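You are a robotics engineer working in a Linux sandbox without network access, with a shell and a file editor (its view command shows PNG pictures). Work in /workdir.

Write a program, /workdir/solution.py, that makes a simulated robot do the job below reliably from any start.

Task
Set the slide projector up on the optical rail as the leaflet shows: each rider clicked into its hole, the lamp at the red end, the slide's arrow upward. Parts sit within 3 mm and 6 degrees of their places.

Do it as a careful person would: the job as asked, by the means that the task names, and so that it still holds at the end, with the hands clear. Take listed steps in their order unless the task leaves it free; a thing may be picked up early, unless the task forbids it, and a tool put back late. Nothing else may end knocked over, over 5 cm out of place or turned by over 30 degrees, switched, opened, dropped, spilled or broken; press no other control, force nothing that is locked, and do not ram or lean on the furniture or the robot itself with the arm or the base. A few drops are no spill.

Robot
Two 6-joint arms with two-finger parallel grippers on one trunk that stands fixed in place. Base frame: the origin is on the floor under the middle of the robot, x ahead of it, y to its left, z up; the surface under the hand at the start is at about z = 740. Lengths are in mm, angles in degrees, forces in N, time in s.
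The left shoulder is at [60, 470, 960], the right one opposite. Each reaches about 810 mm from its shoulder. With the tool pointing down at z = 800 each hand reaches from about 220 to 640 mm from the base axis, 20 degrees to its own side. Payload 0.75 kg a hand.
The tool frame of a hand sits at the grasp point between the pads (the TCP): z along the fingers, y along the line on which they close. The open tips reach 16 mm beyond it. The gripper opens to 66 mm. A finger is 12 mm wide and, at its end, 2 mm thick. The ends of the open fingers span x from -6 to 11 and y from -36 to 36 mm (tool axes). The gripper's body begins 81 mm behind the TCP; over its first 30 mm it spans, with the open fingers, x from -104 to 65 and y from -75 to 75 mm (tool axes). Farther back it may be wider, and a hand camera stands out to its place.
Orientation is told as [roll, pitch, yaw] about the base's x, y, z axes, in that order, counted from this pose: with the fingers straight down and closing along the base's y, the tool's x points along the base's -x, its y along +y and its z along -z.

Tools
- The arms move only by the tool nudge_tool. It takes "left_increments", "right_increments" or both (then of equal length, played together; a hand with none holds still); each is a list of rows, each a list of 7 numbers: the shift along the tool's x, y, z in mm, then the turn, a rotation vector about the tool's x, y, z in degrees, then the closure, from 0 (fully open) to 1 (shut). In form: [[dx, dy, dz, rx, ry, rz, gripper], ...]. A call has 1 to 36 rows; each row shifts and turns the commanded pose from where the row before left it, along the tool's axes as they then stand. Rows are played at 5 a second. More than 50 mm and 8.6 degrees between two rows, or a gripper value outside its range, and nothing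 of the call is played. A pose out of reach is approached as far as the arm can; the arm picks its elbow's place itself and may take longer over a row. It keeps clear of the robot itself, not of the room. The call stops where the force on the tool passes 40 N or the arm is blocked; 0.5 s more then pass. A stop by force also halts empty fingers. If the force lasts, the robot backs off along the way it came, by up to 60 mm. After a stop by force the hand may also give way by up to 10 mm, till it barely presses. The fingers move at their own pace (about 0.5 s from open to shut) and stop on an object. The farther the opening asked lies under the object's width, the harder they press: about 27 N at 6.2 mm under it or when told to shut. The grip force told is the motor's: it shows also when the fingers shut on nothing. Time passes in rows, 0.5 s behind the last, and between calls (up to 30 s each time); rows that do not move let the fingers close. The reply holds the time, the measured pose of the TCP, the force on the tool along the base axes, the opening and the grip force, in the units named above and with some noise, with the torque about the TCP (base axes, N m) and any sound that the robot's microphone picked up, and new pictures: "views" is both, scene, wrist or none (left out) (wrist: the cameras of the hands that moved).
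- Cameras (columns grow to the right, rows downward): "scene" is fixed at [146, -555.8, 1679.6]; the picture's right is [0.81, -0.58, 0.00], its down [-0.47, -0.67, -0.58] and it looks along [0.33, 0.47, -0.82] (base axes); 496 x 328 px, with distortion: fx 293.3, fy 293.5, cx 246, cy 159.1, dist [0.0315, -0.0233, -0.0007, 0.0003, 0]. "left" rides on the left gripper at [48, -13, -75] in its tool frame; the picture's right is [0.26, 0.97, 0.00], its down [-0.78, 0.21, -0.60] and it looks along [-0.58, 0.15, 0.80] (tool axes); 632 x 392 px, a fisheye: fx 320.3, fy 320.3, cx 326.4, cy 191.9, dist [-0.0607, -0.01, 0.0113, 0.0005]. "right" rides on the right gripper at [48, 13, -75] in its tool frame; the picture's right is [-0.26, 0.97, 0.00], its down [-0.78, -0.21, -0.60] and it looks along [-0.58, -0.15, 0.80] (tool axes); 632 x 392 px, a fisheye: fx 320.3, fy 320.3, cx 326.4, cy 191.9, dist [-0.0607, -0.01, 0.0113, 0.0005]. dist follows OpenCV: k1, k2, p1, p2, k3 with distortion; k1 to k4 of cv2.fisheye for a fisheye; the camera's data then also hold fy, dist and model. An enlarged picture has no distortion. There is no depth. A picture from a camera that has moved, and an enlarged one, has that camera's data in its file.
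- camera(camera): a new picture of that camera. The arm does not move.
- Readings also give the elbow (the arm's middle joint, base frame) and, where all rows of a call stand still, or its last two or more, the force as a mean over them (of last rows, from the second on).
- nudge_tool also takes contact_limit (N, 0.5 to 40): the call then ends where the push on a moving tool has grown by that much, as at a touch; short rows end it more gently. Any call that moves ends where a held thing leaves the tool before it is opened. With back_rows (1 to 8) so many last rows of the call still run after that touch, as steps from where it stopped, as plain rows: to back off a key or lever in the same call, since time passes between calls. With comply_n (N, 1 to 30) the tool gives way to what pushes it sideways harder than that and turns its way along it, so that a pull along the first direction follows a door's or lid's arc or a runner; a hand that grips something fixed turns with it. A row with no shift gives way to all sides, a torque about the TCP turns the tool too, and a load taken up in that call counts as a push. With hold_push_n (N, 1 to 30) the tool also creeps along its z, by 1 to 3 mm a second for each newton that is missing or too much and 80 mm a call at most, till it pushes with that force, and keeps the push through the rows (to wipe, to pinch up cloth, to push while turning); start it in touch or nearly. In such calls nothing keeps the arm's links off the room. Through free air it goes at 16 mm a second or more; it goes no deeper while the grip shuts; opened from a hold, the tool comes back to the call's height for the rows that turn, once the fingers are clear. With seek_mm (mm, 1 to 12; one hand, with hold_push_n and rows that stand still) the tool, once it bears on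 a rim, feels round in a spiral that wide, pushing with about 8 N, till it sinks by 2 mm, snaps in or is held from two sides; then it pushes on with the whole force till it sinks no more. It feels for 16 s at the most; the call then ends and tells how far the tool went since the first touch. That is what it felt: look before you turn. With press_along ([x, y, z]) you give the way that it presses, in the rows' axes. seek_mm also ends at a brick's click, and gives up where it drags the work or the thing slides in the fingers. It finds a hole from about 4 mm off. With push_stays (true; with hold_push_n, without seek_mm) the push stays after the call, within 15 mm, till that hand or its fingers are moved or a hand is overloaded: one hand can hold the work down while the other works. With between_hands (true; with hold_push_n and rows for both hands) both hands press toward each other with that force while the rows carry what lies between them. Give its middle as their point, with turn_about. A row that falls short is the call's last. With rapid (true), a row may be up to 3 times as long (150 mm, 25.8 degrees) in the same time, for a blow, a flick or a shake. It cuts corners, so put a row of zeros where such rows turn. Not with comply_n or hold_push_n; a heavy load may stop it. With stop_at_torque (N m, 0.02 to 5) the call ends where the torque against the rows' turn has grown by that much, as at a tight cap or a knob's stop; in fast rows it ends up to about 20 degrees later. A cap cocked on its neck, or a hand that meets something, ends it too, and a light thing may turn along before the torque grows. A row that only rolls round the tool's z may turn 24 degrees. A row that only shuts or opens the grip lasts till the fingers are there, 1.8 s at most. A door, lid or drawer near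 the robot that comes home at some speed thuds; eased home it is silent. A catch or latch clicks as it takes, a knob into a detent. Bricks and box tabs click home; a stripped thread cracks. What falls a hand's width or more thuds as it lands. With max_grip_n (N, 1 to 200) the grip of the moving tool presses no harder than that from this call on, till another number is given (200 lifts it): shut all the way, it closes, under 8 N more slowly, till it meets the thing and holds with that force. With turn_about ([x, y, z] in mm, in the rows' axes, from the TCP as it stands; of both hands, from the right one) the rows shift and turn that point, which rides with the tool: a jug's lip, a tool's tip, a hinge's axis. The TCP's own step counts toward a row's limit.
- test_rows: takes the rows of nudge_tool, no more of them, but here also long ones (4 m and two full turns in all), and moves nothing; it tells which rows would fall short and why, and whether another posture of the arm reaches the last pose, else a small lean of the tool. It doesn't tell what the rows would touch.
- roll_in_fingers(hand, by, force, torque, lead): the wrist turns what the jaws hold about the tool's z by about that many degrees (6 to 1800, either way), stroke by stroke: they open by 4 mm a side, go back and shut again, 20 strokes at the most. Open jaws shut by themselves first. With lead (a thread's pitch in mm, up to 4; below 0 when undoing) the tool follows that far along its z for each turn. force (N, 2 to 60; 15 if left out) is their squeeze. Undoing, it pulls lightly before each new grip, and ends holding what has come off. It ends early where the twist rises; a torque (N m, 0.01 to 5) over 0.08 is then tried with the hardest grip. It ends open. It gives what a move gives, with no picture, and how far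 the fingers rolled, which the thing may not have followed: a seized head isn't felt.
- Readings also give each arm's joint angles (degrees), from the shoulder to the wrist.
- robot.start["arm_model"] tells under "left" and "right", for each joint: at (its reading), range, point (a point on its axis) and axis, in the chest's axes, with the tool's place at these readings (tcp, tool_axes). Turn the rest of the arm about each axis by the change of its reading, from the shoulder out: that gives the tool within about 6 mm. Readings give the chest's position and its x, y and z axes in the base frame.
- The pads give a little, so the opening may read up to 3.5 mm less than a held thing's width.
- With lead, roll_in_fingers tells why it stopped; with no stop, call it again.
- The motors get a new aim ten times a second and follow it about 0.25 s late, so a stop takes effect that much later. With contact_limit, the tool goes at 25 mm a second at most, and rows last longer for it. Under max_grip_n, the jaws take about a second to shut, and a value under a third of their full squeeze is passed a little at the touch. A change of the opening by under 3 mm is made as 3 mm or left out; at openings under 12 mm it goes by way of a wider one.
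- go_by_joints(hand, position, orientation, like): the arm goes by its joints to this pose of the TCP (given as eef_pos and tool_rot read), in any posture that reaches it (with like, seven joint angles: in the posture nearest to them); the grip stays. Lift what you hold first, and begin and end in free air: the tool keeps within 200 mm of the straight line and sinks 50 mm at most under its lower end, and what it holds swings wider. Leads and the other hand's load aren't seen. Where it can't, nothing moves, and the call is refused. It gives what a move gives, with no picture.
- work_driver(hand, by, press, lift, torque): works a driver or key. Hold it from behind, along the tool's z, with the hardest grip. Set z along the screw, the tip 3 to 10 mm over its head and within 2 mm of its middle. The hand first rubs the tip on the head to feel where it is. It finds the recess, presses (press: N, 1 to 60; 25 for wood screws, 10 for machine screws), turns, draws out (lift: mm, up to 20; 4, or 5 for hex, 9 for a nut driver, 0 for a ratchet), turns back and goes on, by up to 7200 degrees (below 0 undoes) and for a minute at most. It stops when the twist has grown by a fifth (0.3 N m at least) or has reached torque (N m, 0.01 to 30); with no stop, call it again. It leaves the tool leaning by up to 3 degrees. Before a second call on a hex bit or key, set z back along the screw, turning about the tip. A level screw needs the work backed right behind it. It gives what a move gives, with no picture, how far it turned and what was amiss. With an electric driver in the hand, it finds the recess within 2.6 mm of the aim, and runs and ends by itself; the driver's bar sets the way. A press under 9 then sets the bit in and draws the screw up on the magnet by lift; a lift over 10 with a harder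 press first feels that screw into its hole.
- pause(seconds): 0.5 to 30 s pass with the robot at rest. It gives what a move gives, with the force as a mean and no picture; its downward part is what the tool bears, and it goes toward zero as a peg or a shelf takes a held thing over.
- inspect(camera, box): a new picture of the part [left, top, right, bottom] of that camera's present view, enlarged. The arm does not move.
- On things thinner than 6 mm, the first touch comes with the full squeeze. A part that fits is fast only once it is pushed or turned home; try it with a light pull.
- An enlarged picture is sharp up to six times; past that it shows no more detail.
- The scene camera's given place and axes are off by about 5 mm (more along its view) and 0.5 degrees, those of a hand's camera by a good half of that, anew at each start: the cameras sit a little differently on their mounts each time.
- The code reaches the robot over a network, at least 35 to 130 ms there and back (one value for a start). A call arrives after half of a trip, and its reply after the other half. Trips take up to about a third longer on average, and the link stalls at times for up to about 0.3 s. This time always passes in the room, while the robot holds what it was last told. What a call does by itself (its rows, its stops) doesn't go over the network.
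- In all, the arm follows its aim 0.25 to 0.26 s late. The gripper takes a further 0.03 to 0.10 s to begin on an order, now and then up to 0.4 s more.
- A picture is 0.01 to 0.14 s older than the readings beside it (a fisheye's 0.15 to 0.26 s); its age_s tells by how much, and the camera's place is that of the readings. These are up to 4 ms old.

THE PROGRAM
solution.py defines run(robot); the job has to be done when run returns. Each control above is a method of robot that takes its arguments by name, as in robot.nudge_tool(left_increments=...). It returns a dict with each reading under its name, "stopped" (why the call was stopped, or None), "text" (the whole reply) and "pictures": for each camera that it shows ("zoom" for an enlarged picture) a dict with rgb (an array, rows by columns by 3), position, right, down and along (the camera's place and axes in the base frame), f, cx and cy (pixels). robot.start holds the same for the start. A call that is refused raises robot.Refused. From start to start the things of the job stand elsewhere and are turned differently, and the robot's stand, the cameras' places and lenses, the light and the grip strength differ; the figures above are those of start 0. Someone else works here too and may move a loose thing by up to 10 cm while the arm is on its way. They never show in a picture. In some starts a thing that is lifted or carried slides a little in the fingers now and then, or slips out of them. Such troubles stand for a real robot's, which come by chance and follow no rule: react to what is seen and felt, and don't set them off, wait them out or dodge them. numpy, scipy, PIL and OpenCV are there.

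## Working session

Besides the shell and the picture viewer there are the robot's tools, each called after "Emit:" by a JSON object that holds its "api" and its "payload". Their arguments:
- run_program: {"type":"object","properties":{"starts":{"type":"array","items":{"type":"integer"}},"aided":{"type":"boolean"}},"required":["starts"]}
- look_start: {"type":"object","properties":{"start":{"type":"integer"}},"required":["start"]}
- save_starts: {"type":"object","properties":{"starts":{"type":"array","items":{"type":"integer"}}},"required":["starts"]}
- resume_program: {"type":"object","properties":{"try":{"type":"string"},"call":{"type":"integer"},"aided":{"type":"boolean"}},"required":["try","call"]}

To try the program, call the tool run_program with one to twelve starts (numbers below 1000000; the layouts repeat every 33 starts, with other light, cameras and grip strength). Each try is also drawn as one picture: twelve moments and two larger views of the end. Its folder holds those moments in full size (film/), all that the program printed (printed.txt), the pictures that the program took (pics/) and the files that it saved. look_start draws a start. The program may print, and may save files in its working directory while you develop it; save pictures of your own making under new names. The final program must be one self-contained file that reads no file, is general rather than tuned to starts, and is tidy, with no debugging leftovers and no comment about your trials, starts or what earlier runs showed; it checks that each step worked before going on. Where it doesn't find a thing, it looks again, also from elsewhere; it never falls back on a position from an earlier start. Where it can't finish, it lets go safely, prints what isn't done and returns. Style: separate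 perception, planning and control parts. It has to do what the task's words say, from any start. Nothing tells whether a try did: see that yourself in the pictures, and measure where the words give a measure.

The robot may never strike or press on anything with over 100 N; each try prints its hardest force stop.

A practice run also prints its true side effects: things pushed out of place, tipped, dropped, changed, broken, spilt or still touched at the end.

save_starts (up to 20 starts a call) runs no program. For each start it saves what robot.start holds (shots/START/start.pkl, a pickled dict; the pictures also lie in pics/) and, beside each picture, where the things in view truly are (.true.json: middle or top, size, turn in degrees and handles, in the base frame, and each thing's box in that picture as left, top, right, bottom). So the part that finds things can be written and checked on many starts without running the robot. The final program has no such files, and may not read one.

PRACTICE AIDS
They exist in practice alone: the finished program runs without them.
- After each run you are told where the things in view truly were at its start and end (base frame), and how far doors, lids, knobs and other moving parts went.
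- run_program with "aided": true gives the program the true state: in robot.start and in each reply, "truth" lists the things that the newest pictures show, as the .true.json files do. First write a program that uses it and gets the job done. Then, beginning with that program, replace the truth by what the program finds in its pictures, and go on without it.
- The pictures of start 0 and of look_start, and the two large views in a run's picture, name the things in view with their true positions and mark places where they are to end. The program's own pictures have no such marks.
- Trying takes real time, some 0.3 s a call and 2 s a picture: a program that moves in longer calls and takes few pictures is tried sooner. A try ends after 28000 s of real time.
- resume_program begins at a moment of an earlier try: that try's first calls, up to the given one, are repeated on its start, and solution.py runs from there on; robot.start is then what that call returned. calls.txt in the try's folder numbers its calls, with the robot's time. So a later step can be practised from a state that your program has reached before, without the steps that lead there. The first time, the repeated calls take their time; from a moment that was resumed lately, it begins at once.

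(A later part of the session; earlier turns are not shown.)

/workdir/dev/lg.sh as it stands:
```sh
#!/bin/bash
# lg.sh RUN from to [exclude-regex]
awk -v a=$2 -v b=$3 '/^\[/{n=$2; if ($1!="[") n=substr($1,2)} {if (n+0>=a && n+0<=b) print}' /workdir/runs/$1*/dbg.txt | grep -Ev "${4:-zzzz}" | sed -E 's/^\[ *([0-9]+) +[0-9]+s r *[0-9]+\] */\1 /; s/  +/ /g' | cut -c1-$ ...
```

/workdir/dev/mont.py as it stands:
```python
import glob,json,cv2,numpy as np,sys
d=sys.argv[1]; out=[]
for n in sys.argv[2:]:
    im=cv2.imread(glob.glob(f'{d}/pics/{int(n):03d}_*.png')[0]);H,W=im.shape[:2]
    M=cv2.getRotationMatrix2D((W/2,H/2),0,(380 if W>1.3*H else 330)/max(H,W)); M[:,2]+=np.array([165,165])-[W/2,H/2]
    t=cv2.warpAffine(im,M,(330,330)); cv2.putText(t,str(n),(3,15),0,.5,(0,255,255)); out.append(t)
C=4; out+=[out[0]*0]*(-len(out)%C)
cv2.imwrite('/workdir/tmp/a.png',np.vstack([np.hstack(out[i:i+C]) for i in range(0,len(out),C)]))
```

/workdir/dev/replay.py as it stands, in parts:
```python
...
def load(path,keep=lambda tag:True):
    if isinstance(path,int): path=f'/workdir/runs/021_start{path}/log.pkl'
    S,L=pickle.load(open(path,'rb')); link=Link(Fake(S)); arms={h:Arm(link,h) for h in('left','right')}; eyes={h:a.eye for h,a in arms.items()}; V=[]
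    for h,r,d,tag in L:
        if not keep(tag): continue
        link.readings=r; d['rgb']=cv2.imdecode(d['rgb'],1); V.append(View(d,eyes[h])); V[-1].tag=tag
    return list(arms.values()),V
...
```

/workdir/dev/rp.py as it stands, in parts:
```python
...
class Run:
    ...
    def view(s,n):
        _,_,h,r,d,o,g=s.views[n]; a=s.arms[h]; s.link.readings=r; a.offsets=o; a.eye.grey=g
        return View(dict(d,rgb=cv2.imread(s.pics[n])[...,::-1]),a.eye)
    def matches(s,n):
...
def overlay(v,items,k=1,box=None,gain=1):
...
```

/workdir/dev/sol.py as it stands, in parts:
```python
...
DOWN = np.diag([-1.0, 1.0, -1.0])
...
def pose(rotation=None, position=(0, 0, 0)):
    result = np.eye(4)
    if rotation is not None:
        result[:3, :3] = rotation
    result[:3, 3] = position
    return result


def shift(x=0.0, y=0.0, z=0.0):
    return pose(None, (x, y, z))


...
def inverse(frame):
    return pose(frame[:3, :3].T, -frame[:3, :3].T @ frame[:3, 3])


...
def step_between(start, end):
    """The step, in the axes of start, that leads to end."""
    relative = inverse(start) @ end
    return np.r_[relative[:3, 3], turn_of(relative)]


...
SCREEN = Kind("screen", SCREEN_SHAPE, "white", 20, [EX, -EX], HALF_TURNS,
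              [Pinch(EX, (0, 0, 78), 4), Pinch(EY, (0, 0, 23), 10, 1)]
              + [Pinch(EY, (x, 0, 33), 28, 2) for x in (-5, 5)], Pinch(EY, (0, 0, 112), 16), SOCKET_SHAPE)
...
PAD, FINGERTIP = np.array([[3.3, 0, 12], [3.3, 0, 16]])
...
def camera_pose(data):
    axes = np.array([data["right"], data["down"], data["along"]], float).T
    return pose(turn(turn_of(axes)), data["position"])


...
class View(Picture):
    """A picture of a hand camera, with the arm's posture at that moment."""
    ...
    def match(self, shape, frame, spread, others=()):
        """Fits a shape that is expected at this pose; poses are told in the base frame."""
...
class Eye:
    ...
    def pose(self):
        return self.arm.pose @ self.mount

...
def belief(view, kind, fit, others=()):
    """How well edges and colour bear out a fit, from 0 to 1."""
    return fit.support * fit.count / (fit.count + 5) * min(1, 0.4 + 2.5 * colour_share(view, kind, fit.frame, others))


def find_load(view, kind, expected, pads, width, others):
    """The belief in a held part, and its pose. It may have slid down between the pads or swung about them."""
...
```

```bash
cd /workdir && cp keep/solution_040.py solution.py; cp -r runs/047_start302 runs/047_start292 keep/; grep -n -E "screen" runs/047_start302/dbg.txt | cut -c1-190 | head -40
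```

```text
32:[  42   60s r  57]   recognise #42 screen 0.88 [ 539.8 -373.1  804.3] tilt 0
33:[  42   60s r  57] PUT screen [ 539.8 -373.1  804.3] tilt 0
671:[ 475  611s r 626] plan screen [ 539.8 -373.1  804.3]  0.0 right pinch 0 slant 7 q [12 31 89 -2 53 12] -> screen at station 5  right pinch 0 slant 8 q [ 49  17 105  -7  53  53]
675:[ 479  618s r 630]     match #479 screen sup 0.85 n 114 col 0.93 [-0.5 -0.1 -0.3  0.1  0.  -0. ]
687:[ 490  627s r 638]     match #490 screen sup 0.72 n 62 col 0.92 [-0.7 -0.3 -0.2 -0.1  0.3 -0.4]
688:[ 490  627s r 638]     match #490 screen sup 0.72 n 36 col 0.85 [-2.5 -1.6  0.3 -1.4  2.5  0.3]
689:[ 490  627s r 639]     match #490 screen sup 0.63 n 56 col 0.84 [-2.4 -1.2 -0.3 -0.7  1.7  0.5]
690:[ 490  627s r 639] plan screen [ 540.7 -374.4  829. ] held 0.0 right pinch 0 slant 6 q [12 30 85 -2 59 12] -> screen at station 5  right pinch 0 slant 7 q [ 48  18 105  -6  54  52]
692:[ 492  632s r 643]     match #492 screen sup 0.77 n 50 col 0.94 [-0.3  0.6  0.5  0.3  0.1 -0.4]
693:[ 492  632s r 644]     match #492 screen sup 0.74 n 33 col 0.88 [-2.  -1.4 -0.  -1.3  2.2  0.5]
694:[ 492  632s r 644]     match #492 screen sup 0.70 n 45 col 0.87 [-2.1  2.1  0.1  1.   1.5  0.2]
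697:[ 494  634s r 647]     match #494 screen sup 0.78 n 62 col 0.92 [ 0.2 -0.6  0.  -0.3 -0.1  0.2]
698:[ 494  634s r 647]     match #494 screen sup 0.74 n 37 col 0.85 [-1.5 -2.1  0.4 -1.7  2.2  1. ]
699:[ 494  634s r 647]     match #494 screen sup 0.76 n 52 col 0.84 [-1.6 -2.   0.1 -1.2  1.4  1.1]
714:[ 507  645s r 662]     match #507 screen sup 0.73 n 65 col 0.86 [ 1.2  1.4  0.2  1.  -0.9 -0. ]
715:[ 507  645s r 662]     match #507 screen sup 0.76 n 53 col 0.75 [-0.6  0.2  0.3 -0.1  1.3  0.5]
716:[ 507  645s r 662]     match #507 screen sup 0.64 n 59 col 0.80 [-0.4  0.1 -0.1  0.3  0.4  0.8]
725:[ 514  652s r 678]     match #514 screen sup 0.95 n 95 col 0.87 [-0.4  0.1 -0.8  0.1 -0.3  0. ]
726:[ 514  652s r 678] PUT screen [ 346.3 -170.1  834.2] tilt 0 screen at station 5 [-0.4  0.1 -0.8  0.1 -0.3  0. ] gap -0.8
727:[ 514  652s r 678] SEATED screen at station 5 gap -0.8  lean [0. 0.]
728:[ 515  652s r 678] TRUE screen at station 5 10 hou1 [-1.5 -0.4  0. ] t1
1039:[ 665  835s r 918]     match #665 screen sup 0.91 n 136 col 0.93 [ 0.  -0.2 -0.1 -0.1  0.   0. ]
1040:[ 665  835s r 918]   audit ('rider', '', '') ('screen', '', '')
```

```bash
cd /workdir && grep -n "def find_load" -B2 -A32 src/35_find.py; grep -n "def belief" -A22 src/35_find.py; grep -n "def spread_at" -A10 src/*.py; cat dev/replay.py; W=170 dev/lg.sh 047_start302 475 515
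```

```text
67-
68-
69:def find_load(view, kind, expected, pads, width, others):
70-    """The belief in a held part, and its pose. It may have slid down between the pads or swung about them."""
71-    down, found = -pads[2, :3] * [1, 0, 1], []
72-    for pivots in ((0,), (-18, 18), (-40, 40)):
73-        deviations = [3, 2, 3, 3, 8, 3] if found else [2, 1.5, min(2, width / 6), 2, 3, 2]
74-        for pivot, slide in itertools.product(pivots, (0, 6, 12)):
75-            held = spin(y=pivot) @ shift(*slide * down) @ inverse(pads) @ expected
76-            fit = view.match(kind.shape, pads @ held, spread_at(held, deviations), others)
77-            slid, swung = length(step_between(pads, fit.frame @ inverse(expected) @ pads).reshape(2, 3))
78-            doubt = min(0.03 + 0.003 * swung, 0.13) if slid > 3 or swung > 10 else 0.13
79-            found.append((belief(view, kind, fit, others) - doubt * bool(found), fit.frame))
80-        if max(score for score, _ in found) > LIKELY:
81-            break
82-    return max(found, key=lambda entry: entry[0])
83-
84-
85-def heed_arrow(view, kind, frame):
86-    """A part's pose; for a slide whose arrow shows, turned by quarters so that its z axis follows it."""
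87-    facing = unit(apply(inverse(frame), view.camera[:3, 3]) - kind.shape.middle)[0]
88-    if kind is not SLIDE or abs(facing) < 0.22:
89-        return frame
90-    marks = [(np.sign(facing), y, z) for y, z in ((-4.5, 29), (4.5, 29), (0, 33), (0, 19))]
91-    shades = np.array([view.colours_at(apply(frame @ quarter, marks))[0][:, 0].mean() for quarter in QUARTERS])
92-    return frame @ QUARTERS[shades.argmin()] if np.sum(shades < shades.min() + 0.2) == 1 else frame
93-
94-
95-def recognise(view, kind, place, floor, others=()):
96-    """Finds a part that lies near this place in any attitude. Gives the belief in it and its pose."""
97-    shape, camera = kind.shape, view.camera
98-    back, distance = inverse(camera), length(place - camera[:3, 3])
99-    small = view.shrunk(1.3 * distance)
100-    tries = [lay(shape, turn(EZ * yaw) @ face_down(side), place, floor)
101-             for side in (-EZ, EZ, -EX, EY, EX, -EY)[:6 if len(kind.twins) == 1 else 4] for yaw in range(0, 360, 10)]
64:def belief(view, kind, fit, others=()):
65-    """How well edges and colour bear out a fit, from 0 to 1."""
66-    return fit.support * fit.count / (fit.count + 5) * min(1, 0.4 + 2.5 * colour_share(view, kind, fit.frame, others))
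67-
68-
69-def find_load(view, kind, expected, pads, width, others):
70-    """The belief in a held part, and its pose. It may have slid down between the pads or swung about them."""
71-    down, found = -pads[2, :3] * [1, 0, 1], []
72-    for pivots in ((0,), (-18, 18), (-40, 40)):
73-        deviations = [3, 2, 3, 3, 8, 3] if found else [2, 1.5, min(2, width / 6), 2, 3, 2]
74-        for pivot, slide in itertools.product(pivots, (0, 6, 12)):
75-            held = spin(y=pivot) @ shift(*slide * down) @ inverse(pads) @ expected
76-            fit = view.match(kind.shape, pads @ held, spread_at(held, deviations), others)
77-            slid, swung = length(step_between(pads, fit.frame @ inverse(expected) @ pads).reshape(2, 3))
78-            doubt = min(0.03 + 0.003 * swung, 0.13) if slid > 3 or swung > 10 else 0.13
79-            found.append((belief(view, kind, fit, others) - doubt * bool(found), fit.frame))
80-        if max(score for score, _ in found) > LIKELY:
81-            break
82-    return max(found, key=lambda entry: entry[0])
83-
84-
85-def heed_arrow(view, kind, frame):
86-    """A part's pose; for a slide whose arrow shows, turned by quarters so that its z axis follows it."""
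src/00_head.py:70:def spread_at(frame, deviations):
src/00_head.py-71-    """Covariance of a step in the axes of frame, given the deviations of a step of the body that carries it."""
src/00_head.py-72-    carry = np.kron(np.eye(2), frame[:3, :3].T)
src/00_head.py-73-    carry[:3, 3:] = frame[:3, :3].T @ np.radians(np.cross(np.eye(3), frame[:3, 3])).T
src/00_head.py-74-    return carry @ np.diag(np.square(deviations)) @ carry.T
src/00_head.py-75-
src/00_head.py-76-
src/00_head.py-77-def blend(start, end, share):
src/00_head.py-78-    return start @ step_pose(share * step_between(start, end))
src/00_head.py-79-
src/00_head.py-80-
from viz import *
import types,time
class Fake:
    Refused=KeyError
    def __init__(s,S): s.start=S
STARTS=[34,35,36,45,46,50,56,58,63]
def load(path,keep=lambda tag:True):
    if isinstance(path,int): path=f'/workdir/runs/021_start{path}/log.pkl'
    S,L=pickle.load(open(path,'rb')); link=Link(Fake(S)); arms={h:Arm(link,h) for h in('left','right')}; eyes={h:a.eye for h,a in arms.items()}; V=[]
    for h,r,d,tag in L:
        if not keep(tag): continue
        link.readings=r; d['rgb']=cv2.imdecode(d['rgb'],1); V.append(View(d,eyes[h])); V[-1].tag=tag
    return list(arms.values()),V
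def dr(v,items,**k): B=inverse(v.camera); return np.ascontiguousarray(draw(v,[(s,B@T) for s,T in items],**k)[::-1,::-1])
def loadc(s,keep=lambda t:isinstance(t,str)):
    arms,V=load(s,keep); o,table,rail=pickle.load(open('/workdir/dev/cal21.pkl','rb'))[s]
    for a,x in zip(arms,o): a.offsets=x
    return arms,V,table,rail
def gimg(m): return np.repeat(np.clip(255*np.asarray(m,float),0,255).astype(np.uint8)[::-1,::-1,None],3,2)
KINDS={'lamp':LAMP,'holder':HOLDER,'screen':SCREEN,'filter':FILTER,'blue':CONDENSER,'slide':SLIDE,'red':OBJECTIVE,'rider':RIDER,'rail':RAIL}
def kind_of(t): return next((k for n,k in KINDS.items() if n in t['name']),None)
def loadg(s,keep=lambda t:isinstance(t,str)):
    arms,V,table,rail=loadc(s,keep)
    for e in {v.eye for v in V}: e.grey=table_colour([v for v in V if v.eye is e and v.tag=='lookout'],table)
    return arms,V,table,rail
def scene_of(path):
    g,rail,frames,cal=pickle.load(open(path,'rb')); sc=Scene(); sc.ground=Ground.__new__(Ground); sc.ground.__dict__.update(g); t=g['top']; sc.ground.beyond=depth_in((np.maximum.accumulate(t,axis=0)|~t.any(0))&~t); sc.place_rail(rail)
    for p,f in zip(sc.parts,frames): p.frame,p.lost=f,f is None
    return sc
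def some_arms():
    link=Link(Fake(start(0))); return [Arm(link,'left'),Arm(link,'right')]
def hs(h,F): T=F@h.grasp; return '%s%d/%.0f'%(h.arm.name[0],(h.part.kind.pinches+[h.pinch]).index(h.pinch),-np.sign(T[2,0])*angle_between(T[:3,2],-EZ))
475 TRUE holder at station 4 9 hou1 [-1.5 -0.4 0. ] t1
475 plan screen [ 539.8 -373.1 804.3] 0.0 right pinch 0 slant 7 q [12 31 89 -2 53 12] -> screen at station 5 right pinch 0 slant 8 q [ 49 17 105 -7 53 53]
476 travel [-2.1 -1.7 -0.6] 0.5
477 fingers 20 -> 19.8
478 travel [-2. 0.7 -0.7] 0.2
479 match #479 screen sup 0.85 n 114 col 0.93 [-0.5 -0.1 -0.3 0.1 0. -0. ]
480 travel [-0. 1.3 0.7] 0.2
481 inch z852.7 [-0.2 -0.1 -0.3] F [-4.2 -0.7 1.7]
482 inch z839.8 [-0.5 -0.3 -1.8] F [1.2 0.9 1.3]
483 inch z830.9 [-1.1 -1.1 -1.4] F [0. 0.7 2.1]
484 inch z826.0 [ 2.4 -0.3 0.1] F [-6.6 -1.6 0.2]
485 inch z826.0 [ 0.8 -0.1 0.2] F [-3.4 -1. -1.5]
486 fingers 0 -> 2.9
486 gripped 2.9 pad [-0.1 -0.8 78.2]
487 inch z756.7 [-0.4 -0.4 -0.2] F [-0.2 0.6 -3.7]
488 inch z765.3 [-0.4 -0.9 -0.6] F [-0.3 -0.1 -4.7]
489 inch z774.0 [-0.1 -1.1 -0.8] F [ 2.5 0.6 -4. ]
490 match #490 screen sup 0.72 n 62 col 0.92 [-0.7 -0.3 -0.2 -0.1 0.3 -0.4]
490 match #490 screen sup 0.72 n 36 col 0.85 [-2.5 -1.6 0.3 -1.4 2.5 0.3]
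490 match #490 screen sup 0.63 n 56 col 0.84 [-2.4 -1.2 -0.3 -0.7 1.7 0.5]
490 plan screen [ 540.7 -374.4 829. ] held 0.0 right pinch 0 slant 6 q [12 30 85 -2 59 12] -> screen at station 5 right pinch 0 slant 7 q [ 48 18 105 -6 54 52]
491 travel [ 1.1 -0.6 -4.1] 0.3
492 match #492 screen sup 0.77 n 50 col 0.94 [-0.3 0.6 0.5 0.3 0.1 -0.4]
492 match #492 screen sup 0.74 n 33 col 0.88 [-2. -1.4 -0. -1.3 2.2 0.5]
492 match #492 screen sup 0.70 n 45 col 0.87 [-2.1 2.1 0.1 1. 1.5 0.2]
492 match #492 assembly sup 0.70 n 349 [ 0.4 -0.8 0.9 0.1 0. 0.2]
493 travel [ 0.4 -2.4 -0.9] 0.5
494 match #494 screen sup 0.78 n 62 col 0.92 [ 0.2 -0.6 0. -0.3 -0.1 0.2]
494 match #494 screen sup 0.74 n 37 col 0.85 [-1.5 -2.1 0.4 -1.7 2.2 1. ]
494 match #494 screen sup 0.76 n 52 col 0.84 [-1.6 -2. 0.1 -1.2 1.4 1.1]
494 match #494 assembly sup 0.75 n 249 [-0.2 0.3 0. -0.2 -0.1 -0.2]
495 inch z810.4 [ 0.4 -0.9 -1.2] F [-1.1 -1.6 0.8]
496 inch z806.1 [-0.4 -1.3 -0.7] F [-3. -3.9 0.3]
497 inch z804.0 [-1.1 -0.2 -0.2] F [-3.8 -2.8 -0.5]
498 inch z803.1 [-0.8 0.1 0.1] F [-3.4 -3.4 0.9]
499 inch z802.8 [-0.6 1. -0.8] F [-3.8 -3.8 0.6]
500 inch z802.1 [0.4 1.5 0.5] F [-4. -4.8 -0.1]
501 inch z802.2 [0.5 1.4 0.4] F [-3.7 -3. -1.1]
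502 inch z802.3 [0.6 0.3 0.2] F [ 3.8 3.3 -1.1]
503 inch z798.0 [-1.4 -2.1 1.5] F [3. 3.4 4.3]
504 inch z795.0 [0.7 1.8 4.1] F [ 0.1 1. 13.9]
505 lean 9 [ 347.8 -170.3 796.7] F [1. 0.9 1.4]
506 lean 12 [ 347.7 -171.6 793.5] F [2.2 2.8 3. ]
506 offer IN [ 1.3 -2. 13.7] F [2.2 2.8 3. ] spot [-1.4 -2.1 19.6]
507 match #507 screen sup 0.73 n 65 col 0.86 [ 1.2 1.4 0.2 1. -0.9 -0. ]
507 match #507 screen sup 0.76 n 53 col 0.75 [-0.6 0.2 0.3 -0.1 1.3 0.5]
507 match #507 screen sup 0.64 n 59 col 0.80 [-0.4 0.1 -0.1 0.3 0.4 0.8]
508 inch z786.8 [-0.3 -0.8 0.1] F [3.1 1.4 2. ]
509 inch z779.9 [-0.7 -1. -0.4] F [-0.7 -0.6 2.6]
510 lean 8 [ 345.5 -170.1 779.5] F [1.6 2.8 6.1]
511 lean 2 [ 345.8 -169.8 779.4] F [1.2 1.5 4.8]
511 home True [-0.6 -0.2 -0.5] F [1.2 1.5 4.8]
512 fingers 20 -> 19.8
513 travel [ 0.4 -0.9 -0.5] 0.1
514 match #514 assembly sup 0.79 n 189 [-0.4 0. 1.1 -0.1 -0.2 -0. ]
514 match #514 screen sup 0.95 n 95 col 0.87 [-0.4 0.1 -0.8 0.1 -0.3 0. ]
514 PUT screen [ 346.3 -170.1 834.2] tilt 0 screen at station 5 [-0.4 0.1 -0.8 0.1 -0.3 0. ] gap -0.8
514 SEATED screen at station 5 gap -0.8 lean [0. 0.]
515 TRUE screen at station 5 10 hou1 [-1.5 -0.4 0. ] t1
515 plan yellow filter [544.5 466. 769.8] 2.2 left pinch 0 slant 16 q [ 7 38 87 -19 57 101] -> yellow filter at station 1 left pinch 0 slant 15 q [ 57 39 67 -8 86 148]
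```

```bash
cd /workdir/dev && cat >> rp.py <<'E'
import json
def plain_view(R,d,n,hand,opening):
    """a view of a plain run's picture, with the calibration of the logged run R of the same start"""
    a=R.arms[hand]; _,_,h,r,_,o,g=[e for e in R.views.values() if e[2]==hand][-1]; a.offsets=o; a.eye.grey=g
    R.link.readings=R.start; nominal=inverse(a.read_pose)@camera_pose(R.start['pictures'][hand])
    f=glob.glob(f'/workdir/{d}/pics/{n:03d}_*.png')[0]
    c=json.load(open(f[:-3]+'json')); c['rgb']=cv2.imread(f)[...,::-1]
    P=camera_pose(c)@inverse(nominal)
    rr=dict(r); rr[hand+'_eef_pos']=P[:3,3]; rr[hand+'_tool_rot']=Rotation.from_matrix(P[:3,:3]@DOWN).as_euler('xyz',degrees=True); rr[hand+'_grip_width']=opening
    R.link.readings=rr; return View(c,a.eye)
E
cat > t62.py <<'E'
from rp import *
R=Run('047_start302'); a=R.arms['right']; D='keep/040_start302'
m=R.matches(479)[0]
v=plain_view(R,D,422,'right',20); f=v.match(SCREEN.shape,m.fit,[6,6,6,2,2,2.5],m.others); print(f.support,step_between(m.fit,f.frame))
R.view(490); m=R.matches(490)[0]; grasp=inverse(m.frame)@a.pose; g0=grasp.copy()
ims=[]
orig=View.match
def spy(s,shape,frame,spread,others=()):
    r=orig(s,shape,frame,spread,others); print('     sup %.2f n %d bel %.2f'%(r.support,r.count,belief(s,SCREEN,r,others)),step_between(a.pose@inverse(g0),r.frame)); return r
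View.match=spy
for n in (432,435,437,443,0,515,517,519,527):
    if n==0: grasp=g0.copy(); continue
    v=plain_view(R,D,n,'right',2.9)
    score,frame=find_load(v,SCREEN,a.pose@inverse(grasp),a.pose@shift(*PAD),4,[])
    grasp=inverse(frame)@a.pose
    print(n,'%.2f'%score,step_between(a.pose@inverse(g0),frame),'foot z',frame[2,3].round(1))
    im=overlay(v,[(SCREEN.shape,frame,[])],1); ims.append(cv2.resize(im,(500,500)) if im.shape[0]==im.shape[1] else None)
ims=[i for i in ims if i is not None]
cv2.imwrite('../tmp/a.png',np.vstack([np.hstack(ims[:3]),np.hstack(ims[3:6])]))
E
python3 t62.py
```

```text
Traceback (most recent call last):
  File "/workdir/dev/t62.py", line 1, in <module>
    from rp import *
  File "/workdir/dev/rp.py", line 2, in <module>
    from replay import *
  File "/workdir/dev/replay.py", line 1, in <module>
    from viz import *
  File "/workdir/dev/viz.py", line 1, in <module>
    from mont import *
  File "/workdir/dev/mont.py", line 2, in <module>
    d=sys.argv[1]; out=[]
      ~~~~~~~~^^^
IndexError: list index out of range
```

View /workdir/tmp/a.png

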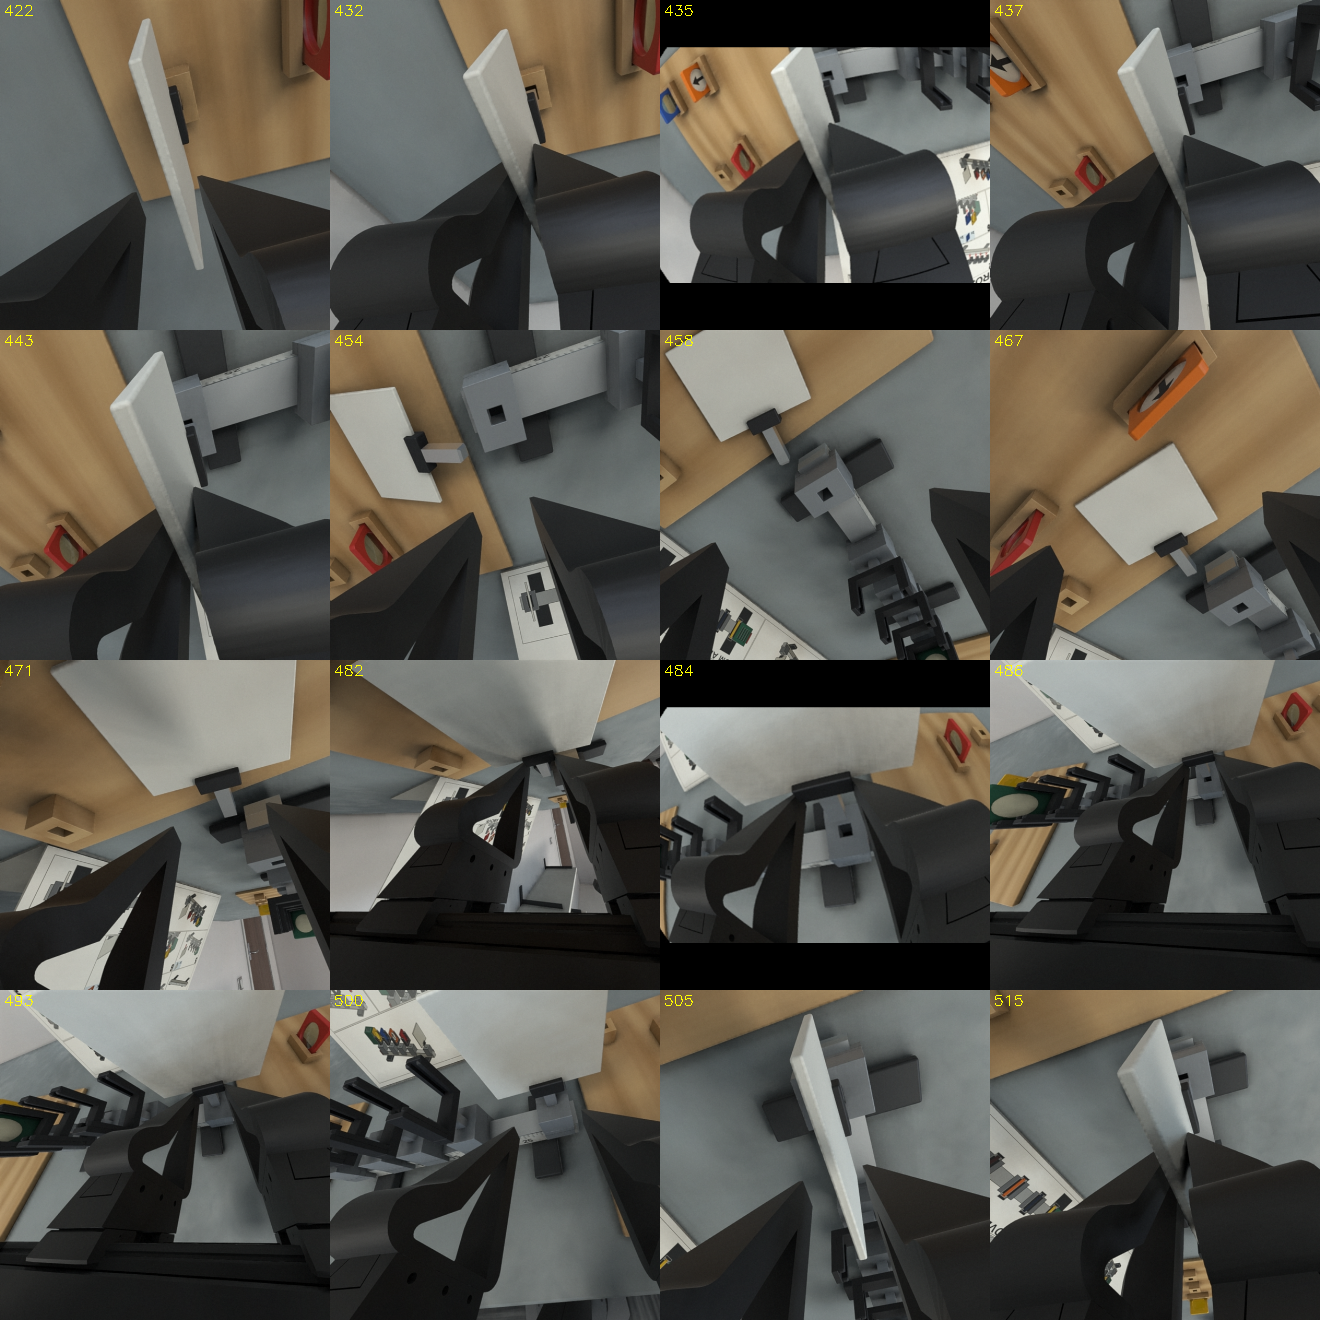

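```bash
cd /workdir/dev && mv mont.py pics.py; cat viz.py | head -20; ls __pycache__; ls *.py | tr '\n' ' '; cat common.py 2>/dev/null | head -20; grep -n "def start" *.py
```

```text
from mont import *
from sol import *
import base
np.set_printoptions(precision=2,suppress=True,linewidth=170)
def draw(pic,items,scale=1,gamma=.75,others=(),crop=None):
    im=(255*(pic.rgb/255)**gamma).astype(np.uint8)
    im[pic.usable==0]=im[pic.usable==0]//2+np.array([40,0,40],np.uint8)
    im=cv2.resize(im,None,fx=scale,fy=scale,interpolation=cv2.INTER_CUBIC); allp=[]
    for k,(sh,T) in enumerate(items):
        _,px,n,sp=visible_edges(pic,sh,T,[i for j,i in enumerate(items) if j!=k and others=='all'])
        t=n[:,::-1]*[-1,1]*np.maximum(sp[:,None]*.2,.5); allp.append(px)
        for a,b in zip(px-t,px+t):
            cv2.line(im,tuple(np.rint(((a+.5)*scale-.5)*16).astype(int)),tuple(np.rint(((b+.5)*scale-.5)*16).astype(int)),[(255,0,0),(0,255,0),(0,255,255),(255,0,255),(255,255,0),(0,0,255)][k%6],1,cv2.LINE_AA,4)
    if crop:
        c=np.clip((np.nan_to_num(allp[0].mean(0))*scale).astype(int)-crop//2,0,np.array(im.shape[1::-1])-crop); im=im[c[1]:c[1]+crop,c[0]:c[0]+crop]
    return im
def mounts(s):
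    S=start(s); return {h:find_camera_mount(Picture(S['pictures'][h]),inverse(base.read(S,h))@camera_pose(S['pictures'][h]),65.9) for h in('left','right')}
def shots(n,s):
    M=mounts(s); out=[]; r=start(s)
base.cpython-313.pyc
ex.cpython-313.pyc
mont.cpython-313.pyc
sol.cpython-313.pyc
viz.cpython-313.pyc
aided.py arrow.py base.py e1.py e2.py e3.py e4.py e5.py ed.py ex.py exp_299.py exp_inch.py flake.py hooks.py lsq.py mv.py ov.py ov2.py pics.py replay.py rp.py sol.py t1.py t10.py t11.py t12.py t13.py t14.py t15.py t16.py t17.py t18.py t19.py t2.py t20.py t21.py t22.py t24.py t25.py t26.py t27.py t28.py t29.py t3.py t30.py t31.py t32.py t33.py t34.py t35.py t36.py t37.py t38.py t39.py t4.py t40.py t41.py t42.py t43.py t44.py t45.py t46.py t46_new.py t47.py t48.py t49.py t5.py t50.py t51.py t52.py t53.py t54.py t55.py t56.py t57.py t58.py t59.py t6.py t60.py t61.py t62.py t7.py t8.py t9.py viz.py 
```

```bash
cd /workdir/dev && head -20 base.py; head -12 ex.py; cat > mont.py <<'E'
import glob,json,os,pickle,re,sys
import cv2,numpy as np
def start(s): return pickle.load(open(f'/workdir/shots/{s}/start.pkl','rb'))
E
python3 t62.py
```

```text
import numpy as np, cv2, pickle, time
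from scipy.spatial.transform import Rotation as Rot
np.set_printoptions(precision=2,suppress=True,linewidth=160)
DOWN=np.diag([-1.,1,-1])
def pose(R=None,p=(0,0,0)):
    T=np.eye(4)
    if R is not None: T[:3,:3]=R
    T[:3,3]=p; return T
def rv(v): return Rot.from_rotvec(np.asarray(v,float),degrees=True).as_matrix()
def rvec(R): return Rot.from_matrix(R[:3,:3]).as_rotvec(degrees=True)
def inv(T): return pose(T[:3,:3].T,-T[:3,:3].T@T[:3,3])
def read(r,h): return pose(Rot.from_euler('xyz',r[h+'_tool_rot'],degrees=True).as_matrix()@DOWN,r[h+'_eef_pos'])
def campose(p): return pose(np.array([p['right'],p['down'],p['along']]).T,p['position'])
def project(p,X):
    C=campose(p); x=(np.asarray(X,float)-C[:3,3])@C[:3,:3]
    if p.get('model')=='fisheye':
        r=np.hypot(x[...,0],x[...,1]); t=np.arctan2(r,x[...,2]); k=p['dist']
        s=t*(1+k[0]*t**2+k[1]*t**4+k[2]*t**6+k[3]*t**8)/np.maximum(r,1e-9)
    else: s=1/x[...,2]
    return x[...,:2]*s[...,None]*p['f']+[p['cx'],p['cy']]
from sol import *
from viz import draw,save
import time,pickle
np.set_printoptions(precision=2,suppress=True,linewidth=170)
PAD=np.array([3.3,0,12.]); N=[0]
def W(x,y,z,a): return pose(turn([0,0,a]),[x,y,z])
def show(v,items,tag=''):
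    N[0]+=1; B=inverse(v.camera); save(f'v{N[0]:02d}_{tag}.png',draw(v,[(s,B@T) for s,T in items],others='all')[::-1,::-1])
def view_pose(eye,X,d,yaw,tilt=0):
    R=turn([0,0,yaw])@turn([0,-tilt,0])@DOWN
    return pose(R,np.array(X,float)-R@(eye.mount[:3,3]+unit([-.2,.05*eye.arm.side,.97])*d))
def grasp(p,yaw,tilt): return pose(turn([0,0,yaw])@turn([0,-tilt,0])@DOWN,p)@shift(*-PAD)
0.8959783794515481 [-0.14 -0.72 -0.   -0.   -0.01 -0.12]
     sup 0.74 n 61 bel 0.68 [-0.7   0.08 -0.04 -0.23  0.25 -0.4 ]
     sup 0.66 n 68 bel 0.62 [-0.54  0.2  -5.86  0.33 -0.86 -0.41]
     sup 0.66 n 51 bel 0.60 [ -2.53  -1.1  -12.03  -0.88   1.69   0.55]
432 0.68 [-0.7   0.08 -0.04 -0.23  0.25 -0.4 ] foot z 773.4
     sup 0.73 n 49 bel 0.66 [-1.04  0.7   0.55  0.08  0.32 -0.98]
     sup 0.62 n 41 bel 0.55 [-2.48  0.84 -6.09 -0.19  1.93 -0.39]
     sup 0.76 n 43 bel 0.68 [ -2.77  -0.98 -11.92  -0.91   1.61  -0.02]
435 0.66 [-1.04  0.7   0.55  0.08  0.32 -0.98] foot z 827.9
     sup 0.76 n 61 bel 0.71 [-0.74  0.09  0.57 -0.26  0.28 -0.56]
     sup 0.68 n 50 bel 0.62 [-2.06 -1.05 -4.9  -1.13  1.75  0.06]
     sup 0.75 n 50 bel 0.68 [ -2.55  -1.2  -11.36  -1.     1.71   0.3 ]
437 0.71 [-0.74  0.09  0.57 -0.26  0.28 -0.56] foot z 829.2
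     sup 0.75 n 60 bel 0.69 [-0.61  0.07  0.58 -0.26  0.27 -0.39]
     sup 0.68 n 50 bel 0.61 [-1.93 -1.1  -4.9  -1.14  1.78  0.36]
     sup 0.73 n 50 bel 0.66 [ -2.51  -1.16 -11.55  -0.95   1.7    0.37]
443 0.69 [-0.61  0.07  0.58 -0.26  0.27 -0.39] foot z 808.0
     sup 0.68 n 67 bel 0.64 [-0.08 -0.36  0.4   0.39 -0.41 -0.39]
     sup 0.67 n 58 bel 0.62 [-1.72 -1.6  -5.8  -0.67  1.44  0.37]
     sup 0.64 n 63 bel 0.59 [ -1.99  -1.72 -11.9   -0.42   1.12   0.59]
515 0.64 [-0.08 -0.36  0.4   0.39 -0.41 -0.39] foot z 804.8
     sup 0.63 n 52 bel 0.57 [-1.17 -0.27  0.48  0.19  0.29 -0.95]
     sup 0.64 n 40 bel 0.57 [-2.55 -4.22 -5.18 -2.3   1.65 -0.45]
     sup 0.64 n 52 bel 0.59 [ -2.53  -0.32 -11.52   0.36   0.82  -0.6 ]
     sup 0.65 n 48 bel 0.59 [-1.38  0.42  3.54  0.26  0.87 -1.27]
     sup 0.66 n 41 bel 0.59 [-7.93 -4.73  0.88 -1.95  3.97  0.31]
     sup 0.59 n 40 bel 0.53 [ -2.34 -11.07  -7.52  -5.61   0.92  -0.12]
     sup 0.63 n 42 bel 0.56 [-1.41  6.12  4.1   1.98  1.22 -1.23]
     sup 0.64 n 38 bel 0.56 [-7.75  0.22  0.9  -1.7   3.87  0.15]
     sup 0.62 n 37 bel 0.55 [-2.48  1.54 -5.5  -1.1   1.65 -0.48]
     sup 0.52 n 13 bel 0.38 [ -5.53 -52.91  20.05 -41.6    4.82  -1.13]
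     sup 0.39 n 38 bel 0.34 [ -2.82 -47.05   9.89 -35.33   1.62   0.42]
     sup 0.38 n 41 bel 0.34 [ -3.49 -46.22   3.19 -33.1    1.07  -0.15]
     sup 0.46 n 41 bel 0.41 [-4.56 55.63 22.95 46.29  2.6   0.67]
     sup 0.46 n 40 bel 0.41 [-5.33 53.66 18.35 43.37  2.92  1.08]
     sup 0.51 n 32 bel 0.44 [-4.71 80.6  39.92 62.91  0.33  2.22]
517 0.57 [-1.17 -0.27  0.48  0.19  0.29 -0.95] foot z 828.6
     sup 0.67 n 64 bel 0.62 [-0.77 -0.45  0.49  0.17  0.16 -0.71]
     sup 0.70 n 54 bel 0.65 [-2.26 -1.48 -5.48 -0.7   1.71 -0.17]
     sup 0.67 n 64 bel 0.62 [ -2.26  -1.57 -11.37  -0.27   0.87  -0.09]
519 0.62 [-0.77 -0.45  0.49  0.17  0.16 -0.71] foot z 822.7
     sup 0.70 n 64 bel 0.65 [-0.57 -0.52  0.47  0.16  0.13 -0.44]
     sup 0.68 n 54 bel 0.63 [-2.04 -1.62 -5.27 -0.75  1.72  0.22]
     sup 0.64 n 66 bel 0.59 [ -1.97  -1.62 -11.4   -0.24   0.84   0.39]
527 0.65 [-0.57 -0.52  0.47  0.16  0.13 -0.44] foot z 798.6
```

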